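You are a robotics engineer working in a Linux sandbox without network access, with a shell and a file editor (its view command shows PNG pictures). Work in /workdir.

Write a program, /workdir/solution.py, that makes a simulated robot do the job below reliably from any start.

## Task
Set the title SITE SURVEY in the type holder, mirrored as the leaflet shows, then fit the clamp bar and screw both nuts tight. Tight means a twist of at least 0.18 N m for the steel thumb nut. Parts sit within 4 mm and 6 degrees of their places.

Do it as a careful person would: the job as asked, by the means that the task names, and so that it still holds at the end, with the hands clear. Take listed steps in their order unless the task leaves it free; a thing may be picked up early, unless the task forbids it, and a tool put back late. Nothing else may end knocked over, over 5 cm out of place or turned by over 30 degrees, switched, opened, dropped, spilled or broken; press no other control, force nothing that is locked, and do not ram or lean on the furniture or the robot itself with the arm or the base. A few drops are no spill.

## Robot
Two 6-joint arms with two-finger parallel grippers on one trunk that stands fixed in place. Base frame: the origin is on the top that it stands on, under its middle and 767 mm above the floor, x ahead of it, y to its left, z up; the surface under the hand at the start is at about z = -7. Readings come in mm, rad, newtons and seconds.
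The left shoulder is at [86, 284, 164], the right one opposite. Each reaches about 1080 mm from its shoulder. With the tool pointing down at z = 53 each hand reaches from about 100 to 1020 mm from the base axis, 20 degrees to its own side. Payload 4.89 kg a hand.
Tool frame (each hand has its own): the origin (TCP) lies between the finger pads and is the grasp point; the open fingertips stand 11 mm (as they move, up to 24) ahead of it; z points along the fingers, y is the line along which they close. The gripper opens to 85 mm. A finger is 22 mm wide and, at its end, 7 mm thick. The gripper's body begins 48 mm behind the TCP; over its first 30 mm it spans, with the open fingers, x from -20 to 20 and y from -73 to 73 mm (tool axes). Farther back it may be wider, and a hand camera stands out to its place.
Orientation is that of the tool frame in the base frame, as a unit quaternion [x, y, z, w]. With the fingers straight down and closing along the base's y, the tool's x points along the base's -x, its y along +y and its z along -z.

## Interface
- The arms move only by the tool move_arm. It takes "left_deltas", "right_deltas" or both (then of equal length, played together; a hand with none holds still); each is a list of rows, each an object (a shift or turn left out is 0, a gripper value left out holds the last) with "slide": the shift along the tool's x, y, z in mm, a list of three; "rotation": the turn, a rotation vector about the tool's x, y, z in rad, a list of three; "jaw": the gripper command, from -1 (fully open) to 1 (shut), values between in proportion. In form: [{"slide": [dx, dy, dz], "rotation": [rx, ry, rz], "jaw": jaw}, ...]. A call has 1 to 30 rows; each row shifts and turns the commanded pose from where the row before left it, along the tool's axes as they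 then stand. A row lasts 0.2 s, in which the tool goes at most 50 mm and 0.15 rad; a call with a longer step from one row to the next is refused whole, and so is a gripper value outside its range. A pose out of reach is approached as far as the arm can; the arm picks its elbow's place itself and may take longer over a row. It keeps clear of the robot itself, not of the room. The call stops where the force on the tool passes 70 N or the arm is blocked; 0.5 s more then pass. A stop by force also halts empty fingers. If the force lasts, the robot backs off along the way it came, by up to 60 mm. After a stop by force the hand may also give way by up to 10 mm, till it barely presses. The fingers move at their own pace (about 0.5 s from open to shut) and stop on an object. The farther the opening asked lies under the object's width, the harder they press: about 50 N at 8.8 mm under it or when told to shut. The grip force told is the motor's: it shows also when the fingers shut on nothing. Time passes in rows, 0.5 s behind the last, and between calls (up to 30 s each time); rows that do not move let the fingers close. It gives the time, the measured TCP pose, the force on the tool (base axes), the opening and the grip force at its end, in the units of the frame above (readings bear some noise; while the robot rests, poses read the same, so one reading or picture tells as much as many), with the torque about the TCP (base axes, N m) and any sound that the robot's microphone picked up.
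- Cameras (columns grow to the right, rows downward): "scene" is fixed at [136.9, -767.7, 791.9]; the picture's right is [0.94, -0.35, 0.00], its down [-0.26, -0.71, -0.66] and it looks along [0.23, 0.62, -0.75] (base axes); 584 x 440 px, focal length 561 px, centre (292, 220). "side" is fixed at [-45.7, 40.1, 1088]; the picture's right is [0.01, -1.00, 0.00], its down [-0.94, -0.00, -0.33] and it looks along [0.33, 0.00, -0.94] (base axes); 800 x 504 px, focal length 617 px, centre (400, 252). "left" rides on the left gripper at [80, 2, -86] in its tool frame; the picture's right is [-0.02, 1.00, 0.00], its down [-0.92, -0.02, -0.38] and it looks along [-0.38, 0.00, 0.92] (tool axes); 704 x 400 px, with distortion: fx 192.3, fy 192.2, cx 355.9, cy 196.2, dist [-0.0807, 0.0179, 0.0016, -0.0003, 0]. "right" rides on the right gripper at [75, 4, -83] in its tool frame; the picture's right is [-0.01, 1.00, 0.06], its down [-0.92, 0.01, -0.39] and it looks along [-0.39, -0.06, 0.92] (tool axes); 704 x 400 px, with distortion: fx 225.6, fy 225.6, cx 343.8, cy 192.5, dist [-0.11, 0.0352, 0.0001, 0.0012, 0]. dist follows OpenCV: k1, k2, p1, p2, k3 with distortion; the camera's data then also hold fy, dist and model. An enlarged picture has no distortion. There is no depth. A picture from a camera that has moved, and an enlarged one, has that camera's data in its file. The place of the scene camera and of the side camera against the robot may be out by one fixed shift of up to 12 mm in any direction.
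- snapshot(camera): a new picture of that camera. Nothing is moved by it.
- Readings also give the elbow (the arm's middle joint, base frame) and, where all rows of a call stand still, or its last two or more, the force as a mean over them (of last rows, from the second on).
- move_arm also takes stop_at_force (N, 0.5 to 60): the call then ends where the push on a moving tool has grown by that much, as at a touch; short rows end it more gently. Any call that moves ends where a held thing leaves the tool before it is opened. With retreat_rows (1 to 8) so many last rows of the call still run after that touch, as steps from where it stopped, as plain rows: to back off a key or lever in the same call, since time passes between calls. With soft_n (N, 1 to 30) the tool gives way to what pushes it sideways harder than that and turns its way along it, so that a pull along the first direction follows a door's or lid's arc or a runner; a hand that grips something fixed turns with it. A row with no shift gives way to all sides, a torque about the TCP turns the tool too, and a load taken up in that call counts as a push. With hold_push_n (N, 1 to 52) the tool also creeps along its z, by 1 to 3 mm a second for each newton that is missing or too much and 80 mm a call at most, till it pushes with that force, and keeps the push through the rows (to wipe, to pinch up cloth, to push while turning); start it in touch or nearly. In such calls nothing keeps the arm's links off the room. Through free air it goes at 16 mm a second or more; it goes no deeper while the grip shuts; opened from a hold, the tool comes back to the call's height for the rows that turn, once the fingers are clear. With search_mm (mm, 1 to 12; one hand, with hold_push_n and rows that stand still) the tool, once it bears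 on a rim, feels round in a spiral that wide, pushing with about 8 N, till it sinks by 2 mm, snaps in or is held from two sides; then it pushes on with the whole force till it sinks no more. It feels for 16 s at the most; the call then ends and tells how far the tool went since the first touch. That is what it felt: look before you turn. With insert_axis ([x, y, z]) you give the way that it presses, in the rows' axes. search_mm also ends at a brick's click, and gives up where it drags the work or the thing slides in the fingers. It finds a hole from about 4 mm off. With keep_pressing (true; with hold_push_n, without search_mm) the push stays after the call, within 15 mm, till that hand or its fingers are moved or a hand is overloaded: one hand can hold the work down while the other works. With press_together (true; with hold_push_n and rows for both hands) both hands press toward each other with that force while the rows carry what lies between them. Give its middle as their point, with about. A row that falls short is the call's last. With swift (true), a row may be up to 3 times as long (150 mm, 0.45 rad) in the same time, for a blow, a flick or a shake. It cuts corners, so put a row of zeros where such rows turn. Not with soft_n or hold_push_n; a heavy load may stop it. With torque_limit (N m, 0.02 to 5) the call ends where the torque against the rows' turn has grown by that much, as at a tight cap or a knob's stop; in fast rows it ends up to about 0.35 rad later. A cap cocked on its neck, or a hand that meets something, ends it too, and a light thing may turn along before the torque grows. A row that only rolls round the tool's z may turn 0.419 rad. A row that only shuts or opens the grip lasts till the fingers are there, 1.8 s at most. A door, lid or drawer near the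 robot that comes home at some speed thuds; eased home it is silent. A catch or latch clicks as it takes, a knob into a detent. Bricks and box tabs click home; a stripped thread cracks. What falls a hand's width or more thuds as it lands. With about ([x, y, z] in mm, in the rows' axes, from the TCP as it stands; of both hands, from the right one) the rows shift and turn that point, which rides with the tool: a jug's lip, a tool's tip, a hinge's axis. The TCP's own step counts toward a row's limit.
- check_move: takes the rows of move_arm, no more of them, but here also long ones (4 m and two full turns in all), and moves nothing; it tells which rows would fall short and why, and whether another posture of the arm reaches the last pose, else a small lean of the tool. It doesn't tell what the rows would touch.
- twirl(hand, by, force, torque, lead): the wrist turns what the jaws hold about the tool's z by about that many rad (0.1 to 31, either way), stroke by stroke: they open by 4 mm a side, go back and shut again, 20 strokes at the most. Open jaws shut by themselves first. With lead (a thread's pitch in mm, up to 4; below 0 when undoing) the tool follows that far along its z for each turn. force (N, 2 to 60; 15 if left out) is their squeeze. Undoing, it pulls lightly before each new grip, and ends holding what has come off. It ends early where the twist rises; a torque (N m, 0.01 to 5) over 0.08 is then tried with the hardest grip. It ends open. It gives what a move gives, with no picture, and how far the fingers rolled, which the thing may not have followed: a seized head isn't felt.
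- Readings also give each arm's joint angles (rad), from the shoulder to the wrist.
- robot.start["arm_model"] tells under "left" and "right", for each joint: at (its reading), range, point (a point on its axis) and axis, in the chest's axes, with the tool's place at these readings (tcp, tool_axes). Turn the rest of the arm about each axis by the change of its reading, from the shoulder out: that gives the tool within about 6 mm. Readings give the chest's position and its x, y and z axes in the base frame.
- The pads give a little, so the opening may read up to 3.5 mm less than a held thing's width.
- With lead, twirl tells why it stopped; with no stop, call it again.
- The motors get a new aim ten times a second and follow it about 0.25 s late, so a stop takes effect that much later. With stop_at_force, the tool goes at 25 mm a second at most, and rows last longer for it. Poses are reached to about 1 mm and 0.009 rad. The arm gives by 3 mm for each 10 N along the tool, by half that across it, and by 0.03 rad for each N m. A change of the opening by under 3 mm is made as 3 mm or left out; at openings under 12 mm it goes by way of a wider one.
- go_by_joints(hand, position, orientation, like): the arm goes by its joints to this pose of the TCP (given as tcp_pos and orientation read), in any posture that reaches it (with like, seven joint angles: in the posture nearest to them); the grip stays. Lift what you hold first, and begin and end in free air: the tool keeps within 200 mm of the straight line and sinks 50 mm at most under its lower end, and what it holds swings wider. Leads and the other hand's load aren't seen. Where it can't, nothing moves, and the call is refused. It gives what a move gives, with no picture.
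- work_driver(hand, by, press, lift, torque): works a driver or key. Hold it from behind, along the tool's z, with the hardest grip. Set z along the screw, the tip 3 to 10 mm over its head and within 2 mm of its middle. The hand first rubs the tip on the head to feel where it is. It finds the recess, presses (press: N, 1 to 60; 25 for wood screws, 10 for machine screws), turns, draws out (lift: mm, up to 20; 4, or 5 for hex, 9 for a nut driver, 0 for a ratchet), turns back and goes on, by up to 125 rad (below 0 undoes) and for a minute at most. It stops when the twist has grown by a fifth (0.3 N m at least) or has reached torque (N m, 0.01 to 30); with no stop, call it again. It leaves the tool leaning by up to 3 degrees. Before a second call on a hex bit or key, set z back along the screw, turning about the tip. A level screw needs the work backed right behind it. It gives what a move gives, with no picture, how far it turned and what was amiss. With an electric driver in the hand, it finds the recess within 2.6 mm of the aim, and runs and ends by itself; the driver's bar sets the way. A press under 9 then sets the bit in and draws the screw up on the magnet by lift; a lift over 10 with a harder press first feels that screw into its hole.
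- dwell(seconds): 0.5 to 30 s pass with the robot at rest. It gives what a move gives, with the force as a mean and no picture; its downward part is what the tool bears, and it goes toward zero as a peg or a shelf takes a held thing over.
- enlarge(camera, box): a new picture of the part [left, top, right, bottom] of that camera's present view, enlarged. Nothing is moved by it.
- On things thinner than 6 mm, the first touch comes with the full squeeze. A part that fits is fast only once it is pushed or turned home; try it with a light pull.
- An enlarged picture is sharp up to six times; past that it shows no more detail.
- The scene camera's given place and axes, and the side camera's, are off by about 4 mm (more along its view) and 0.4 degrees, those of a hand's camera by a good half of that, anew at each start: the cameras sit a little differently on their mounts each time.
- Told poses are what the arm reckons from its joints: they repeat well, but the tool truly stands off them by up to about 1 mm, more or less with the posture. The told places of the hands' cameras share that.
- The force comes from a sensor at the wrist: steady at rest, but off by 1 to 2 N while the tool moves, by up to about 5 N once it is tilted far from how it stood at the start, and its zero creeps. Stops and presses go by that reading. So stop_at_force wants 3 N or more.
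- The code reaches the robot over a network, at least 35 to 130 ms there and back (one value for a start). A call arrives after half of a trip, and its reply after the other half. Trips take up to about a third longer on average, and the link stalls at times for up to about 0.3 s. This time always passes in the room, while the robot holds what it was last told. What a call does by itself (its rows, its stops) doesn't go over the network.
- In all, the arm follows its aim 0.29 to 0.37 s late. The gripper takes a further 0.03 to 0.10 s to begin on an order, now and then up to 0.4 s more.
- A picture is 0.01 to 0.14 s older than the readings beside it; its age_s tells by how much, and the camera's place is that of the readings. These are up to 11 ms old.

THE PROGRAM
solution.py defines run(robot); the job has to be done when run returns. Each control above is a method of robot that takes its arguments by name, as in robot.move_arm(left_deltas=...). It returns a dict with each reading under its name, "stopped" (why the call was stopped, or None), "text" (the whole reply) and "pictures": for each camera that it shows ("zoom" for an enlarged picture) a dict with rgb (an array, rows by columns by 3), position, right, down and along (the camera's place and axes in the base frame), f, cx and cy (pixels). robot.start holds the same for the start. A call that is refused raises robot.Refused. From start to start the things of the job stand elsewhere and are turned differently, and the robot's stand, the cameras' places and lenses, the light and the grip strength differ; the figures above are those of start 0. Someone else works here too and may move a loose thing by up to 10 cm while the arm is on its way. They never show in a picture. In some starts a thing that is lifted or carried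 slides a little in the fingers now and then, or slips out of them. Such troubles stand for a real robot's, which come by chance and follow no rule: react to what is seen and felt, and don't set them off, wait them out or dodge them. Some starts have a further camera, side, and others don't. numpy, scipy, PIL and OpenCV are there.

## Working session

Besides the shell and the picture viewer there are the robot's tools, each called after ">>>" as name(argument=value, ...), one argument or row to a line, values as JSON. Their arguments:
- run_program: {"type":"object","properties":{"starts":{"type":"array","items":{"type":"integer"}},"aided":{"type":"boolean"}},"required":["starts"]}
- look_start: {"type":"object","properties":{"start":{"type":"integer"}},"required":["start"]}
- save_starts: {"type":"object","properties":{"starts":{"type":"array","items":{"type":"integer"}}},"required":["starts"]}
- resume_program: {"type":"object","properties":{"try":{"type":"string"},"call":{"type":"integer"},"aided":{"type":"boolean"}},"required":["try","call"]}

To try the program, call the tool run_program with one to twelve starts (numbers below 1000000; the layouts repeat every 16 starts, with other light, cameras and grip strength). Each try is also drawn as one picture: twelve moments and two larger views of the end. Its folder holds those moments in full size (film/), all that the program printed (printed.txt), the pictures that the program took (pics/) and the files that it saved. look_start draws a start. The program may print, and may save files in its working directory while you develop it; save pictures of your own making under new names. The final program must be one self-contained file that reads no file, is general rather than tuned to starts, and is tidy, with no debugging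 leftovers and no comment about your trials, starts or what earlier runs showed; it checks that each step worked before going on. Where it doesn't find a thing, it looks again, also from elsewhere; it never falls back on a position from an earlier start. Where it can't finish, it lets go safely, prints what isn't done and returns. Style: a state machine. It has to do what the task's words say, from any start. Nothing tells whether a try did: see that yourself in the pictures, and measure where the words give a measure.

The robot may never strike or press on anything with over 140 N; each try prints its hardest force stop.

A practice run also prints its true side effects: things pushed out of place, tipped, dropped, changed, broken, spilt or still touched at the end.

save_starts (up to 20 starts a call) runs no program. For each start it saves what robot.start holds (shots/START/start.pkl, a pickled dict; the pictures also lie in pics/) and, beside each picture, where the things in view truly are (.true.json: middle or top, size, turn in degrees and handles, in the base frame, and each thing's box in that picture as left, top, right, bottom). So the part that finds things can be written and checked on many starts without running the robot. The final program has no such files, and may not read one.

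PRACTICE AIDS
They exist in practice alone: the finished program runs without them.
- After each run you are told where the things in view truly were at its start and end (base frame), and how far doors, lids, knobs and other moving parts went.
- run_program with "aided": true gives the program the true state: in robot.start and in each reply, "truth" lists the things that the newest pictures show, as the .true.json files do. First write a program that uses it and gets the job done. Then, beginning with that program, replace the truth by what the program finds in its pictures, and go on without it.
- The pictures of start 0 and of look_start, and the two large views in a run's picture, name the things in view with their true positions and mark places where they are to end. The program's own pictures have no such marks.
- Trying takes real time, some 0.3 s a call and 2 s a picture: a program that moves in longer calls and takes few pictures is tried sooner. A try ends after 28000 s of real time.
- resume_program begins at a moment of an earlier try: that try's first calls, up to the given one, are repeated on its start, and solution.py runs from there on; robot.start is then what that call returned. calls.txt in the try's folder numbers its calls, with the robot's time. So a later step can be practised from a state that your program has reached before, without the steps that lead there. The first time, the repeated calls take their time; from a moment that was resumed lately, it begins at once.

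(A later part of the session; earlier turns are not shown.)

```bash
cd /workdir/dev; cat s3_arm.py s4_plan.py
```

```text
# ---------------------------------------------------------------- the arms

OPEN = 85.0
ROW_MM, ROW_DEGREES, ROWS_PER_CALL = 45.0, 8.2, 30
UPPER_ARM, FOREARM, WRIST_LENGTH, TOOL_LENGTH = 425.0, 392.0, 100.0, 242.0
JOINT_RADIUS, LINK_RADIUS = 62.0, 84.0
LEAST_SPAN, MOST_SPAN, MOST_ROLL = 163.0, 790.0, 166.0


class Setback(Exception):
    """A step did not work out; the state machine decides how to go on."""


class Contact(Setback):
    """A move ended early against something."""


def upright(yaw, lean=0.0):
    """The tool pointing down, turned by yaw about the vertical and leant about its own y."""
    return turn(Z, yaw) @ DOWN @ turn(Y, lean)


def rows_along(path):
    deltas = [a.inverse() @ b for a, b in zip(path, path[1:])]
    return [{"slide": delta.pos.tolist(), "rotation": rotvec(delta.rot).tolist()} for delta in deltas]


class Arm:
    """One arm with its gripper and its camera.

    readings is shared by both arms. aim is the pose that the motors are told to hold, and
    neighbour holds points along the other arm as it is parked.
    """

    def __init__(self, robot, name, readings):
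        self.robot, self.name, self.readings = robot, name, readings
        self.side = 1 if name == "left" else -1
        model = robot.start["arm_model"][name]
        self.base = np.add(model["point"][0], robot.start["chest position"])
        self.sideways = abs(np.subtract(model["tcp"], model["point"][0]) @ model["axis"][1])
        self.park = Pose(DOWN, (330, 450 * self.side, 300))
        self.aim, self.neighbour = self.pose, None
        self.lens = robot.start["pictures"][name]
        self.told_mount = self.pose.inverse() @ camera_pose(self.lens)
        self.mount, self.mount_score = self.told_mount, 0.0

    def read(self, what):
        return np.array(self.readings[f"{self.name}_{what}"], float)

    @property
    def pose(self):
        return Pose(Rotation.from_quat(self.read("orientation")).as_matrix(), self.read("tcp_pos"))

    @property
    def gap(self):
        return float(self.read("finger_gap"))

    @property
    def force(self):
        return self.read("force")

    def joints(self, pos, axis):
        """The three wrist joints from the hand inward, and the shoulder, for a tool at pos along axis."""
        last = pos - TOOL_LENGTH * axis
        reach = (last - self.base)[:2]
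        offset = np.degrees(np.arcsin(min(1.0, self.sideways / np.linalg.norm(reach))))
        left = turn(Z, heading(reach) + self.side * offset) @ Y
        middle, aside = last - WRIST_LENGTH * unit(np.cross(axis, left)), self.side * self.sideways * left
        return np.array([last, middle, middle + aside, self.base - aside])

    def links(self, pose):
        """Points along the middle of the whole arm."""
        last, middle, first, shoulder = self.joints(pose.pos, pose.rot[:, 2])
        span, out = np.linalg.norm(first - self.base), unit(first - self.base)
        along = (UPPER_ARM ** 2 - FOREARM ** 2 + span ** 2) / (2 * span)
        upper = along * out + np.sqrt(UPPER_ARM ** 2 - along ** 2) * unit(across(Z, out))
        chain = [self.base, shoulder, shoulder + upper, self.base + upper, first, middle, last, pose.pos]
        return np.vstack([np.linspace(a, b, 10) for a, b in zip(chain, chain[1:])])

    def posed(self, pos, axis, roll):
        """The pose of the tool along the axis, with the last joint at this angle."""
        last, middle = self.joints(pos, axis)[:2]
        x = unit(middle - last)
        return Pose(np.c_[x, np.cross(axis, x), axis] @ turn(Z, -roll), pos)

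    def roll(self, pose):
        return -heading(pose.rot[:, 0] @ self.posed(pose.pos, pose.rot[:, 2], 0).rot)

    def reaches(self, pose, spare=0.0):
        """Whether the arm gets to the pose without folding up, stretching out or winding up its wrist."""
        span = np.linalg.norm(self.joints(pose.pos, pose.rot[:, 2])[2] - self.base)
        return LEAST_SPAN + spare < span < MOST_SPAN - spare and abs(self.roll(pose)) < MOST_ROLL - spare

    def bodies(self, pose, gap, load=None):
        """The hand, its camera and its load (tool frame), with the tool at the pose."""
        bodies = [Body("hand", gripper_shape(round(gap)), pose), Body("camera", CAMERA_HOUSING, pose @ self.mount)]
        return bodies + ([load.at(pose @ load.pose)] if load else [])

    def path(self, goals, step=ROW_MM):
        """Poses a row apart, along straight lines from the present aim through the goals."""
        path = [self.aim]
        for goal in goals:
            ends = [np.r_[pose.pos, pose.rot[:, 2], self.roll(pose)] for pose in (path[-1], goal)]
            if len(path) > 1 and np.allclose(*ends):
                continue
            count = int(abs(ends[1][6] - ends[0][6]) / 90)
            excess = 1.001
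            while excess > 1:
                count = int(count * excess) + 1
                leg = [self.posed(v[:3], unit(v[3:6]), v[6]) for v in np.linspace(*ends, count + 1)]
                excess = max(max(np.linalg.norm(b.pos - a.pos) / step, degrees_between(a.rot, b.rot) / ROW_DEGREES)
                             for a, b in zip(leg, leg[1:]))
                if count > 200:
                    raise Setback("the way leads through a dead point of the wrist")
            path += leg[1:]
        return path

    def call(self, control, **arguments):
        try:
            reply = getattr(self.robot, control)(**arguments)
        except self.robot.Refused as refusal:
            raise Setback(f"{control} was refused: {refusal}") from None
        self.readings.update(reply)
        if reply.get("stopped") or control == "twirl" or "hold_push_n" in arguments:
            self.aim = self.pose
        return reply

    def play(self, rows, **options):
        for first in range(0, len(rows), ROWS_PER_CALL):
            reply = self.call("move_arm", **{f"{self.name}_deltas": rows[first:first + ROWS_PER_CALL]}, **options)
            if reply["stopped"]:
                raise Contact(f"the {self.name} arm stopped: {reply['stopped']}")

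    def can_follow(self, path):
        picks = np.unique(np.linspace(0, len(path) - 1, ROWS_PER_CALL).round().astype(int))
        reply = self.call("check_move", **{f"{self.name}_deltas": rows_along([path[i] for i in picks])})
        return f"{self.name} hand would fall short" not in reply

    def follow(self, path, opening=None, **options):
        rows = rows_along(path)
        if opening is not None:
            rows[0]["jaw"] = 1 - 2 * opening / OPEN
        self.play(rows, **options)
        miss = path[-1].inverse() @ self.pose
        share = np.clip(max(np.linalg.norm(miss.pos), degrees_between(miss.rot, np.eye(3))) / 2.5, 0.3, 1)
        self.aim = path[-1] @ Pose(from_rotvec(share * rotvec(miss.rot)), share * miss.pos)
        if np.linalg.norm(miss.pos) > 10 or degrees_between(miss.rot, np.eye(3)) > 4:
            raise Setback(f"the {self.name} arm fell short of its goal")

    def move(self, *goals, step=ROW_MM, **options):
        self.follow(self.path(goals, step), **options)

    def settle(self, goal, run_up, points, tolerance, tries):
        """Comes in from run_up again until the points (tool frame) land within tolerance across the tool."""
        for _ in range(tries):
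            miss = goal.inverse()(self.pose(points)) - points
            if np.abs(miss[:, :2]).max() < tolerance and np.abs(miss[:, 2]).mean() < 1.0:
                return
            self.move(run_up, goal, stop_at_force=10)
            tolerance *= 1.05

    def touch(self, goal, force):
        """Creeps toward the goal till something pushes back with this force; returns whether it did."""
        try:
            self.move(goal, step=1.2, stop_at_force=force)
        except Contact:
            return True
        return False

    def grip(self, opening):
        self.play([{"jaw": 1 - 2 * float(np.clip(opening, 0, OPEN)) / OPEN}, {}])

    def picture(self, points, margin):
        """An enlarged picture that shows the points, with so many mm around them."""
        lens, local = self.lens, (self.pose @ self.mount).inverse()(np.atleast_2d(points))
        tangents = np.vstack([(local[:, :2] + m) / np.maximum(local[:, 2:], 30) for m in (-margin, margin)])
        low, high = np.clip([tangents.min(0), tangents.max(0)], -1.5, 1.5)
        rim = (low + high + np.array([[-1, 0], [0, -1], [1, 0], [0, 1]]) * (high - low)) / 2
        matrix = np.array([[lens["f"], 0, lens["cx"]], [0, lens.get("fy", lens["f"]), lens["cy"]], Z])
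        distortion = np.array(lens.get("dist", np.zeros(5)), float)
        pixels = cv2.projectPoints(at_height(rim, 1.0), np.zeros(3), np.zeros(3), matrix, distortion)[0][:, 0]
        whole = np.array(lens["rgb"].shape[1::-1])
        size = whole * np.clip((np.ptp(pixels, axis=0) / whole).max(), 1 / 6, 1)
        corner = np.clip((pixels.min(0) + pixels.max(0) - size) / 2, 0, whole - size)
        box = [int(round(v)) for v in (*corner, *(corner + size))]
        picture = self.call("enlarge", camera=self.name, box=box)["pictures"]["zoom"]
        return View(picture, camera_pose(picture) @ self.told_mount.inverse(), self.mount, self.gap)

    def calibrate(self):
        """Corrects the camera's place on the tool by the open fingers, unless that is done."""
        if self.mount_score < 0.88:
            views = [self.picture(self.pose([[11, 46 * s, -20], [0, 46 * s, 20]]), 8) for s in (-1, 1)]
            mount, score = true_mount(views, self.gap)
            if score > max(self.mount_score, 0.5):
                self.mount, self.mount_score = mount, score


# ---------------------------------------------------------------- room to move, and ways to hold a part

HOVER = 45.0
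ROOMY = 25.0
LOW_THINGS = 18.0
MOST_LEAN = 57.0


def stand_points(arms):
    """Points on the robot's own stand: the feet and plates of the arms, and the pole between them."""
    points = [at_height(circle(0, 0, 62 if z < 130 else 35), z) for z in range(0, 400, 12)]
    for arm in arms:
        points += [at_height(circle(*arm.base[:2], 76), z) for z in range(0, 110, 12)]
        points.append(at_height(grid(12, 96, 96) + arm.base[:2], 2))
    return np.vstack(points)


class Obstacles:
    """Points that a hand has to stay clear of, above a desk."""

    def __init__(self, points, desk):
        self.points, self.tree, self.desk = points, cKDTree(points), desk

    def room(self, arm, pose, gap, load=None):
        """The least distance from the wrist, the hand and its load (tool frame) to an obstacle."""
        wrist, shoulder = np.split(arm.joints(pose.pos, pose.rot[:, 2]), [3])
        rooms = [self.tree.query(wrist)[0].min() - JOINT_RADIUS, wrist[:, 2].min() - self.desk - JOINT_RADIUS,
                 cdist(wrist, arm.neighbour).min() - LINK_RADIUS - JOINT_RADIUS]
        for body in arm.bodies(pose, gap, load):
            half = np.ptp(body.shape.corners, axis=0) / 2 + ROOMY
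            near = self.points[np.all(np.abs(body.local(self.points) - body.shape.middle) < half, 1)]
            rooms += [body.distance(near).min(initial=ROOMY), body.distance(shoulder)[0] - LINK_RADIUS,
                      body.distance(arm.neighbour).min() - JOINT_RADIUS]
        return min(rooms)

    def room_to_pass(self, arm, pose, gap, load):
        """The room for a hand on its way, which also has to clear the boards and what else lies flat."""
        lowest = min(body.corners[:, 2].min() for body in arm.bodies(pose, gap, load))
        return min(lowest - self.desk - LOW_THINGS, self.room(arm, pose, gap, load))


def crowding(room):
    """The cost of working with so little room."""
    return 10 * np.exp(-room / 4) if room > -1 else np.inf


def cheapest(options, surcharge):
    """Of the (cost, option) pairs, the option that costs least with its surcharge, or None."""
    best, least = None, np.inf
    for cost, option in sorted(options, key=lambda pair: pair[0]):
        if cost >= least - 0.1:
            break
        cost += surcharge(option)
        if cost < least:
            best, least = option, cost
    return best


@dataclass
class Grasp:
    """A way to take a part. hold is the tool's pose in the part's frame.

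    rest is None if the part can go to its seat like this. Otherwise it is put down on the way,
    with the axis rest pointing up, and taken anew.
    """

    arm: Arm
    part: Body
    hold: Pose
    width: float
    opening: float
    rest: np.ndarray = None

    @property
    def tool(self):
        return self.part.pose @ self.hold


def variants(part):
    """The part in each of the frames that its symmetry makes alike."""
    count = {"nut": 24, "bar": 2, "I": 2, " ": 2}.get(part.name, 1)
    return [part.turned(turn(Z, 360 * i / count)) for i in range(count)]


def seating_holds(part):
    """The holds with which the fingers clear the holder and what is on it, and the width between them.

    A piece is held with the pads' edges just short of the side that meets its neighbour.
    """
    scale = part.scale
    if part.name == "nut":
        width, yaws, tip = 2 * NUT_RADIUS, (0,), (0, 0, 4.2)
    elif part.name == "bar":
        width, yaws, tip = 2 * KNOB_RADIUS, (-90, 90), (0, -2, BAR_THICKNESS * scale + 2)
    else:
        width, yaws, tip = DEPTH, (0, 180), (WIDTHS[part.name] * scale / 2 - 12.4, 0, (FENCE_TOP - FLOOR) * scale + 2.3)
    width *= scale
    return [Pose(upright(yaw), tip).backed(tip_ahead(width)) for yaw in yaws], width


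def handle_of(part):
    """The middle of what the fingers may take, the points that they must stay above, and the ways to close."""
    if part.name in WIDTHS:
        closings = [(s * axis, size) for axis, size in zip((X, Y, Z), piece_size(part.name)) for s in (-1, 1)]
        return part.shape.middle, part.shape.corners, closings
    axes = at_height(circle(0, 0, 1, 24), 0)
    if part.name == "nut":
        return NUT.middle, NUT.corners, [(axis, 2 * NUT_RADIUS) for axis in axes]
    collar = at_height(circle(0, 0, 1), BAR_THICKNESS)
    return Z * (BAR_THICKNESS + KNOB_TOP) / 2, collar, [(axis, 2 * KNOB_RADIUS) for axis in axes]


def shifting_holds(arm, part, rest):
    """The holds by which the part can be lifted as it lies and put down with the axis rest up.

    Each comes with the width between the fingers and a cost. The bar is steadiest between
    fingers that close along it.
    """
    middle, ground, closings = handle_of(part)
    ups = np.array([part.up, rest])
    for closing, width in closings:
        if np.abs(ups @ closing).max() > 0.55:
            continue
        width *= part.scale
        down = unit(across(-ups.sum(0), closing))
        for lean, (clearance, cost) in itertools.product(range(-52, 53, 4), ((9.2, 0.0), (7.2, 0.7), (1.3, 1.0))):
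            rot = turn(closing, lean) @ np.c_[np.cross(closing, down), closing, down]
            if max(degrees_between(-rot[:, 2], up) for up in ups) > MOST_LEAN:
                continue
            hold, raised = Pose(rot, middle * part.scale).backed(tip_ahead(width) - 3), 0.0
            for up in ups:
                hand, camera = arm.bodies(hold, width + 4)
                bulk = np.vstack([hand.corners[hand.shape.corners[:, 2] < -30], camera.corners])
                floor = part.scale * (ground @ up).min()
                lift = max(0.0, floor + clearance - (hand.corners @ up).min(), floor + 10 - (bulk @ up).min())
                hold, raised = hold.shifted(lift * unit(across(up, closing))), raised + lift
            if raised < 6:
                yield hold, width, cost + abs(lean) / 30 + raised / 3 + 1.5 * abs(closing[1]) * (part.name == "bar")


def rests_of(part):
    """The axes that may point up after putting the part down, each with the steps that it leaves to do."""
    if part.name in WIDTHS and part.up[2] < 0.7:
        return [(Z, 1)] + [(axis, 2) for axis in (X, -X, Y, -Y)]
    return [(Z, 1)]


def nearest_rest(arm, load, rest):
    """The axis of the load nearest to rest that can point up while the hand stays off the desk."""
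    for share in np.linspace(0, 1, 13):
        up = unit((1 - share) * rest - share * load.up)
        hand, camera, part = (body.corners @ load.pose.rot @ up for body in arm.bodies(Pose(), arm.gap + 9, load))
        if min(hand.min() + 0.5, camera.min() - 7) > part.min():
            break
    return up


def roughness(grasp):
    """From 0 to 1, how clearly edges show on the ground where the fingertips come down close to it."""
    part, half = grasp.part, grasp.opening / 2
    ground = part.corners[:, 2].min()
    tips = grid(1.0, PAD_HALF_WIDTH + 2, half + PAD_THICKNESS + 5)
    tips = grasp.tool(at_height(tips[np.abs(tips[:, 1]) > grasp.width / 2 + 1], tip_ahead(grasp.opening)))
    tips = at_height(tips[tips[:, 2] < ground + 9, :2], ground)
    found = [0.0]
    for view in part.views:
        shown = view.shows(tips) & ~part.hides(tips, view.eye, 2.0)
        if shown.sum() > 20:
            energy = sample(view.reduced(part.middle, 2.0).structure, view.project(tips[None, shown]))[0] @ (1, 0, 1)
            found.append(np.sort(energy / (energy + 1.5))[-20:].mean())
    return max(found)
```

```bash
cd /workdir/dev; cat s5_bench.py
```

```text
# ---------------------------------------------------------------- what is on the desk, and getting about on it

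SCALES = np.arange(0.88, 1.13, 0.015)
SURE_FIT = {"holder": 0.45, "bar": 0.5, "nut": 0.6}


def sure_of(body, views):
    """Whether a fitted body really is what the views show."""
    if body.name in WIDTHS:
        return body.score > 0.65 and likeness(body, views) > -0.03
    return body.score > SURE_FIT[body.name]


class Bench:
    """What the robot knows about the desk. One arm works at a time while the other is parked.

    seated counts the seats that are filled and loose lists the parts that lie about. blanks are
    places that were inspected in vain, and failed_poses those of the tool that led to a setback.
    """

    def __init__(self, robot):
        readings = dict(robot.start)
        self.arms = [Arm(robot, name, readings) for name in ("left", "right")]
        for arm, other in itertools.permutations(self.arms):
            arm.neighbour = other.links(other.park)
        self.desk = -7.0
        self.scale = None
        self.fixed = stand_points(self.arms)
        self.survey = None
        self.holder = None
        self.seated = 0
        self.loose = []
        self.blanks = []
        self.failed_poses = []

    def seat(self, index):
        """The part that belongs in this seat, as it would sit there."""
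        name, place = SEATS[index]
        return Body(name, shape_of(name), Pose(self.holder.pose.rot, self.holder.world(place)), self.scale)

    def seated_parts(self):
        return [self.seat(index) for index in range(self.seated)]

    def things(self):
        return self.loose + ([self.holder, *self.seated_parts()] if self.holder else [])

    def things_near(self, point, radius):
        return [thing for thing in self.things() if thing.distance(point)[0] < radius]

    def missing(self):
        """How many of each part are still needed and not found."""
        return Counter(name for name, _ in SEATS[self.seated:]) - Counter(part.name for part in self.loose)

    def obstacles(self, things=None):
        things = self.things() if things is None else things
        return Obstacles(np.vstack([self.fixed, *(thing.points for thing in things)]), self.desk)

    def distrust(self, pose):
        """The cost of trying a pose that is like one that failed."""
        return sum(8 * np.exp(-degrees_between(pose.rot, failed.rot) / 30 - np.linalg.norm(pose.pos - failed.pos) / 30)
                   for failed in self.failed_poses)

    # -------------------------------- moving

    def use(self, arm):
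        if arm is not self.arm:
            self.travel(self.arm.park, OPEN)
            self.arm = arm
        return arm

    def routes(self, start, goal):
        """Lists of poses on the way, from the most direct to the most roundabout."""
        arm = self.arm

        def aside(pose, height, radius):
            outward = across(pose.pos - arm.base, Z)
            rise = max(0.0, self.desk + height - pose.pos[2])
            pos = pose.pos + rise * Z + unit(outward) * max(0.0, radius - np.linalg.norm(outward))
            return arm.posed(pos, pose.rot[:, 2], arm.roll(pose))

        yield []
        for height in (0, 100, 130, 180):
            middle = np.array([360, 150 * arm.side, self.desk + max(height, 80)])
            hub = [arm.posed(middle, -Z, arm.roll(pose)) for pose in (start, goal)]
            for radius, stops in ((0, []), (290, []), (350, []), (0, hub), (290, hub)):
                yield [aside(start, height, 0), aside(start, height, radius), *stops,
                       aside(goal, height, radius), aside(goal, height, 0)]

    def travel(self, goal, opening=None, load=None):
        """Takes the working arm to the goal by a way that is clear and that it can follow."""
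        arm, obstacles, start = self.arm, self.obstacles(), self.arm.pose

        def room(pose):
            return obstacles.room_to_pass(arm, pose, opening or arm.gap, load)

        enough, tight = min(14, room(start) - 1, room(goal) - 1), []
        for route in self.routes(start, goal):
            path = arm.path([*route, goal])
            if all(arm.reaches(pose, -3) for pose in path[1:]):
                least = min(map(room, path))
                if least < enough:
                    tight.append((least, path))
                elif arm.can_follow(path):
                    return arm.follow(path, opening)
        for least, path in sorted(tight, key=lambda pair: -pair[0]):
            if least > min(2, enough - 3) and arm.can_follow(path):
                return arm.follow(path, opening)
        self.failed_poses.append(goal)
        raise Setback(f"the {arm.name} arm has no clear way")

    # -------------------------------- looking

    def scan(self, shift):
        """Maps the desk from a row of stations high above it, set off by shift (mm)."""
        views = []
        for arm in sorted(self.arms, key=lambda arm: arm is not self.arm):
            self.use(arm)
            rot = upright(-90 * arm.side, 12)
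            for y in arm.side * (np.arange(510, -60, -90) + shift):
                self.travel(Pose(rot, np.array([380 - abs(shift), y, 330]) - rot @ arm.mount.pos), OPEN)
                arm.calibrate()
                for span in ((90, 400), (400, 790)):
                    views.append(arm.picture([(x, y + side, 0) for x in span for side in (-95, 95)], 0))
        self.survey = Survey(views, self.desk + 15)
        self.fixed = np.vstack([stand_points(self.arms), tall_things(self.survey)])
        self.survey.rule_out(self.fixed, 12)

    def look(self, point, radius, earlier):
        """A close view of the point, from another direction than the earlier views."""
        obstacles, options = self.obstacles(), []
        for arm, lean, height in itertools.product(self.arms, (0, 18, 34), (65, 115)):
            axis = turn(np.cross(Z, point - arm.base), lean) @ -Z
            for roll in range(-150, 151, 30):
                pose = arm.posed(point - height * axis, axis, roll)
                sight = pose(arm.mount.pos) - point
                novelty = min([38, *(degrees_between(sight, view.eye - point) for view in earlier)])
                effort = degrees_between(arm.pose.rot, pose.rot) / 90 + lean / 8 + height / 12
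                options.append((effort - novelty / 4 + self.arm_cost(arm, point), (arm, pose)))

        def surcharge(option):
            arm, pose = option
            if not arm.reaches(pose, 4):
                return np.inf
            return crowding(obstacles.room(arm, pose, OPEN) - 6) + self.distrust(pose)

        choice = cheapest(options, surcharge)
        if choice is None:
            raise Setback("no hand gets to look there")
        arm = self.use(choice[0])
        self.travel(choice[1], OPEN)
        return arm.picture(point, radius)

    def arm_cost(self, arm, point):
        beyond = -arm.side * point[1]
        return np.inf if beyond > 230 else max(0.0, beyond - 60) / 40 + 3.0 * (arm is not self.arm)

    def inspect_piece(self, guess):
        """Looks at the place from more and more sides till it is clear what piece lies there, if any."""
        place = guess.middle
        views, others = [self.look(place, 32, [])], self.things_near(place, 40)
        while len(views) < 4:
            views.append(self.look(place, 30, views))
            piece = identify(views, place, self.scale, others)
            marks, yellow = likeness(piece, views), yellowness(piece)
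            if marks < 0.2 and (piece.score < 0.38 + 0.05 * len(views) or yellow < 0.08):
                return None
            if piece.score > 0.62 and marks > 0.2 or piece.name == " " and piece.score > 0.85 and len(views) > 2:
                break
            place = (place + piece.middle) / 2
        if piece.corners[:, 2].min() < self.desk - 5 or any(other.distance(piece.middle)[0] < 2 for other in others):
            return None
        clear = piece.score > 0.76 and yellow > 0.6 if piece.name == " " else piece.score > 0.62 and marks > 0.035
        return piece if clear else replace(piece, name="unknown")

    def inspect_nut(self, guess):
        views, others = [], self.things_near(guess.middle, 40)
        for _ in range(2):
            views.append(self.look(guess.middle, 30, views))
        nut = locate(guess, views, (10, 10, 10), (4, 4, 0), others)
        if nut.score < 0.6:
            nut = best_of([nut, locate(guess, views, (10, 10, 10), (30, 30, 0), others)])
        nut = rated(levelled(nut), views, others)
        return nut if sure_of(nut, views) else None

    def views_along(self, body):
        """Close views of both ends of the holder or the bar, or as near to them as a hand gets."""
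        views = []
        for end in sorted((-1, 1), key=lambda end: -self.arm.side * body.world(end * X)[1]):
            point = body.world(body.shape.middle + 88 * end * X)
            if min(np.linalg.norm(across(point - arm.base, Z)) for arm in self.arms) < 150:
                point = body.middle
            for index in range(2):
                views.append(self.look(point, 55, views[len(views) - index:]))
        return views

    def inspect_bar(self, guess):
        views, others = self.views_along(guess), self.things_near(guess.middle, 140)
        bar = locate(guess, views, (8, 10, 12), (35, 5, 2.5), others)
        bars = [rated(bar, views, others) for bar in (bar, locate(bar, views, (50, 2, 4), (3, 1, 1), others))]
        bar = best_of(bars)
        return replace(bar, views=()) if bar.score > 0.63 else None

    def inspect_holder(self, guess):
        """Finds the holder near the guess; the first look also settles its size and the height of the desk."""
        self.holder = guess
        views, others = self.views_along(guess), self.seated_parts()
        if self.scale is None:
            sizes = [search(replace(guess, scale=scale).turned(turn(Z, yaw)), views, 2.0, (10, 10, 14), (0, 0, 2.5))
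                     for scale in SCALES for yaw in (0, 180)]
            sizes = [locate(sized, views, (3, 3, 3), (0, 0, 1), growth=0.015) for sized in ranked(sizes)[:6]]
            holder = best_of([rated(replace(sized, shape=HOLDER_ENDS), views) for sized in sizes])
            found = holder.score > 0.66
        else:
            holder = rated(locate(guess, views, (8, 8, 0), (0, 0, 4), others), views, others)
            found = sure_of(holder, views)
        self.holder = replace(holder, shape=HOLDER) if found else None
        if found:
            self.desk, self.scale = holder.pose.pos[2], holder.scale

    def inspect(self, guess):
        """Replaces a lead, or what is known of a loose part, by what its place shows now."""
        self.loose = [other for other in self.loose if other is not guess]
        part = {"bar": self.inspect_bar, "nut": self.inspect_nut}.get(guess.name, self.inspect_piece)(guess)
        if part:
            self.loose.append(part)
            self.note(part)
        else:
            self.blanks.append(guess)

    def pictures_of(self, part, margin=0):
        """Views of the part from where the hand is."""
        if part.name == "bar":
            return [self.arm.picture(part.world([[0, 0, 10], [125 * end, 0, 4]]), 16 + margin / 2) for end in (-1, 1)]
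        return [self.arm.picture(part.middle, 24 + margin)]

    def track_holder(self, views, *loads):
        """Follows the holder, which is light enough to slide a little, and the end of the row in it."""
        count, parts = min(self.seated, len(TITLE)), self.seated_parts()
        seen = track(replace(self.holder, shape=holder_with_row(count)), views,
                     (2, 2, 0, 0, 0, 0.7), (6, 6, 0), (0, 0, 4), [*parts[count:], *loads])
        if not sure_of(seen, views):
            raise Setback("the holder is not where it was")
        self.holder = self.holder.at(seen.pose)
        if count == len(TITLE):
            self.holder = refit(self.holder, views, (2.5, 0.6, 0, 0, 0, 0.3), [*parts, *loads])
            studs = replace(self.holder, shape=HOLDER_STUDS)
            studs = refit(studs, views, (1.2, 1.2, 0, 0, 0, 0.3 * (len(views) > 1)), [*parts, *loads])
            if studs.score > 0.6:
                self.holder = self.holder.at(studs.pose)

    def leads(self, name, shape, scales, yaws, count):
        """The places where the survey shows something like this shape."""
        found, leads = [], []
        for scale in scales:
            for guess in self.survey.matches(Body(name, shape, Pose(pos=(self.desk + 3) * Z), scale), yaws, count):
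                found.append(search(guess, self.survey.views_of(guess.points), 1.5, (6, 6, 12), (0, 0, 1.5)))
        for body in ranked(found):
            if all(np.hypot(*(body.middle - lead.middle)[:2]) > 15 for lead in leads):
                leads.append(body)
        return leads

    def likeliest(self, leads, count, margin):
        """The best leads within a margin of the desk's middle; those that were followed in vain count less."""

        def merit(lead):
            vain = sum(blank.name == lead.name and np.hypot(*(blank.middle - lead.middle)[:2]) < 15
                       for blank in self.blanks)
            return lead.score * 0.7 ** (vain + (off_middle(lead.middle) > 0))

        return sorted((lead for lead in leads if off_middle(lead.middle) <= margin), key=merit, reverse=True)[:count]

    def find_holder(self, margin):
        scales = [self.scale] if self.scale else SCALES[::2]
        for lead in self.likeliest(self.leads("holder", HOLDER, scales, range(0, 360, 3), 4), 2, margin):
            self.inspect_holder(lead.at(lead.pose.shifted((self.desk - lead.pose.pos[2]) * Z)))
            if self.holder:
                return
            self.blanks.append(lead)

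    def find_parts(self, margin):
        """Follows the survey's leads to the bar, the nuts and the type pieces that are still missing."""
        scales, pieces_missing = [self.scale], set(TITLE) & set(self.missing())
        if pieces_missing:
            self.loose = [part for part in self.loose if part.name != "unknown"]
        for thing in self.things():
            self.note(thing)
        if "bar" in self.missing():
            self.follow_up(self.likeliest(self.leads("bar", BAR, scales, range(0, 180, 2), 6), 2, margin), {"bar"})
        if "nut" in self.missing():
            self.follow_up(self.likeliest(self.leads("nut", NUT, scales, [0], 24), 6, margin), {"nut"})
        if pieces_missing:
            spots = [spot for spot in self.survey.brass_spots(0.27) if not off_middle(spot.middle)]
            self.follow_up(sorted(spots, key=lambda spot: -self.arm.side * spot.middle[1]))
            self.follow_up(self.likeliest(self.survey.brass_spots(0.12), 8 if margin else 3, margin), set(TITLE))

    def follow_up(self, leads, wanted=None):
        """Inspects the leads, all of them or till nothing of what is wanted is missing."""
        for lead in leads:
            if wanted and not wanted & set(self.missing()):
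                return
            try:
                if lead.name != "unknown" or self.survey.has_brass(lead.middle):
                    self.inspect(lead)
            except Setback as setback:
                print(f"A place could not be inspected: {setback}.")

    def note(self, thing):
        """Keeps a thing that is known from turning up as a lead."""
        if thing is not self.holder:
            self.survey.rule_out(np.vstack([thing.points, (thing.points + thing.middle) / 2]), 6)

    # -------------------------------- choosing

    def seat_cost(self, arm, tool):
        """The cost of working at the holder with the tool at this pose."""
        if not all(arm.reaches(pose, 4) for pose in (tool, tool.backed(HOVER))):
            return np.inf
        return crowding(self.obstacles([]).room(arm, tool, 35))

    def strokes(self, arm, pos):
        """The roomiest way to turn a nut with the tool at pos: its cost, where a stroke starts and its degrees."""
        costs = {yaw: self.seat_cost(arm, Pose(upright(yaw), pos)) for yaw in range(0, 360, 10)}
        options = [(max(costs[(yaw - by) % 360] for by in range(-20, stroke + 30, 10)) + extra
                    + abs(arm.roll(Pose(upright(yaw), pos)) - arm.roll(arm.pose)) / 400, upright(yaw), stroke)
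                   for yaw in costs for stroke, extra in ((130, 0), (90, 2), (50, 5))]
        return min(options, key=lambda option: option[0])

    def grasps(self, part):
        """The ways to take the part toward the next seat, each with a cost."""
        seat, options = self.seat(self.seated), []
        holds, width = seating_holds(part)
        pairs = list(itertools.product(self.arms, holds))
        costs = [self.strokes(arm, seat.pose(hold.pos))[0] if part.name == "nut"
                 else self.seat_cost(arm, seat.pose @ hold) for arm, hold in pairs]
        for (arm, hold), cost in zip(pairs, costs):
            if cost < np.inf and degrees_between(part.up, Z) < 45:
                options += [(cost - min(costs), Grasp(arm, alike, hold, width, width)) for alike in variants(part)]
        for arm, (rest, steps) in itertools.product(self.arms, rests_of(part)):
            options += [(5 * steps + cost, Grasp(arm, part, hold, width, width, rest))
                        for hold, width, cost in shifting_holds(arm, part, rest)]
        return [(cost + extra, replace(grasp, opening=grasp.width + play))
                for cost, grasp in options for play, extra in ((14, 0.0), (6, 1.0))]

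    def grasp_cost(self, grasp, obstacles):
        """The cost of getting the hand to the grasp."""
        arm, tool, hover = grasp.arm, grasp.tool, grasp.tool.backed(HOVER)
        if not (arm.reaches(tool, 4) and arm.reaches(hover, 4)):
            return np.inf
        if arm.bodies(tool, grasp.opening)[0].corners[:, 2].min() < self.desk:
            return np.inf
        stages = (hover, grasp.opening), (tool, grasp.opening), (tool, grasp.width)
        room = min(obstacles.room(arm, pose, gap) for pose, gap in stages)
        return crowding(room) + self.distrust(tool) + self.distrust(hover)

    def plan_grasp(self, part):
        obstacles = self.obstacles([thing for thing in self.things() if thing is not part])
        options = [(cost + self.arm_cost(grasp.arm, part.middle) / 2, grasp) for cost, grasp in self.grasps(part)]
        grasp = cheapest(options, lambda grasp: self.grasp_cost(grasp, obstacles) + 6 * roughness(grasp))
        if grasp is None:
            raise Setback(f"no hand gets at the {words_for(part.name)}")
        return grasp

    def plan_rest(self, load, rest):
        """The tool's pose that puts the load on a clear patch of the desk, with the axis rest up.

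        The patch and the turn are such that the next grasp there takes the part a step further.
        """
        arm, obstacles, options = self.arm, self.obstacles(), []
        lying = load.at(Pose(swing(nearest_rest(arm, load, rest), Z)))
        lying = lying.at(lying.pose.shifted(-np.r_[lying.middle[:2], lying.corners[:, 2].min()]))
        onward = [grasp for cost, grasp in self.grasps(lying) if grasp.opening > grasp.width + 10
                  and (cost < 2 if rest[2] > 0.7 else grasp.rest[2] > 0.7)]
        spots = at_height(grid(20, 140, 400) + (360, 0), self.desk)
        spots = spots[(np.linalg.norm(across(spots - arm.base, Z), axis=1) > 295) & (arm.side * spots[:, 1] > -120)]
        for yaw in range(0, 360, 30):
            turned = lying.at(Pose(turn(Z, yaw)) @ lying.pose)
            outline = spots[:, None] + turned.points[::7]
            tool = turned.pose @ load.pose.inverse()
            apart = obstacles.tree.query(outline)[0].min(1)
            effort = np.linalg.norm(spots - arm.pose.pos, axis=1) + degrees_between(tool.rot, arm.pose.rot)
            costs = 12 * self.survey.untidiness(outline).max(1) + 40 * np.exp(-apart / 14) + effort / 200
            options += [(cost, tool.shifted(spot)) for cost, spot in zip(costs, spots)]

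        def leads_on(grasp, place):
            grasp = replace(grasp, part=grasp.part.at(place @ grasp.part.pose))
            return (self.arm_cost(grasp.arm, place.pos) < 5 and grasp.arm.reaches(grasp.tool, 14)
                    and self.grasp_cost(grasp, obstacles) < 1)

        def surcharge(tool):
            poses = tool, tool.shifted(HOVER * Z), tool.backed(HOVER)
            if not all(arm.reaches(pose, 10) for pose in poses):
                return np.inf
            cost = crowding(min(obstacles.room(arm, pose, arm.gap + 14) for pose in poses) - 6)
            place = tool @ load.pose @ lying.pose.inverse()
            if cost < np.inf and onward and not any(leads_on(grasp, place) for grasp in onward):
                cost += 4
            return cost + self.distrust(poses[1]) + (abs(arm.roll(tool) - arm.roll(arm.pose)) > 190)

        tool = cheapest(options, surcharge)
        if tool is None:
            raise Setback("there is no clear patch to put a part on")
        return tool
```

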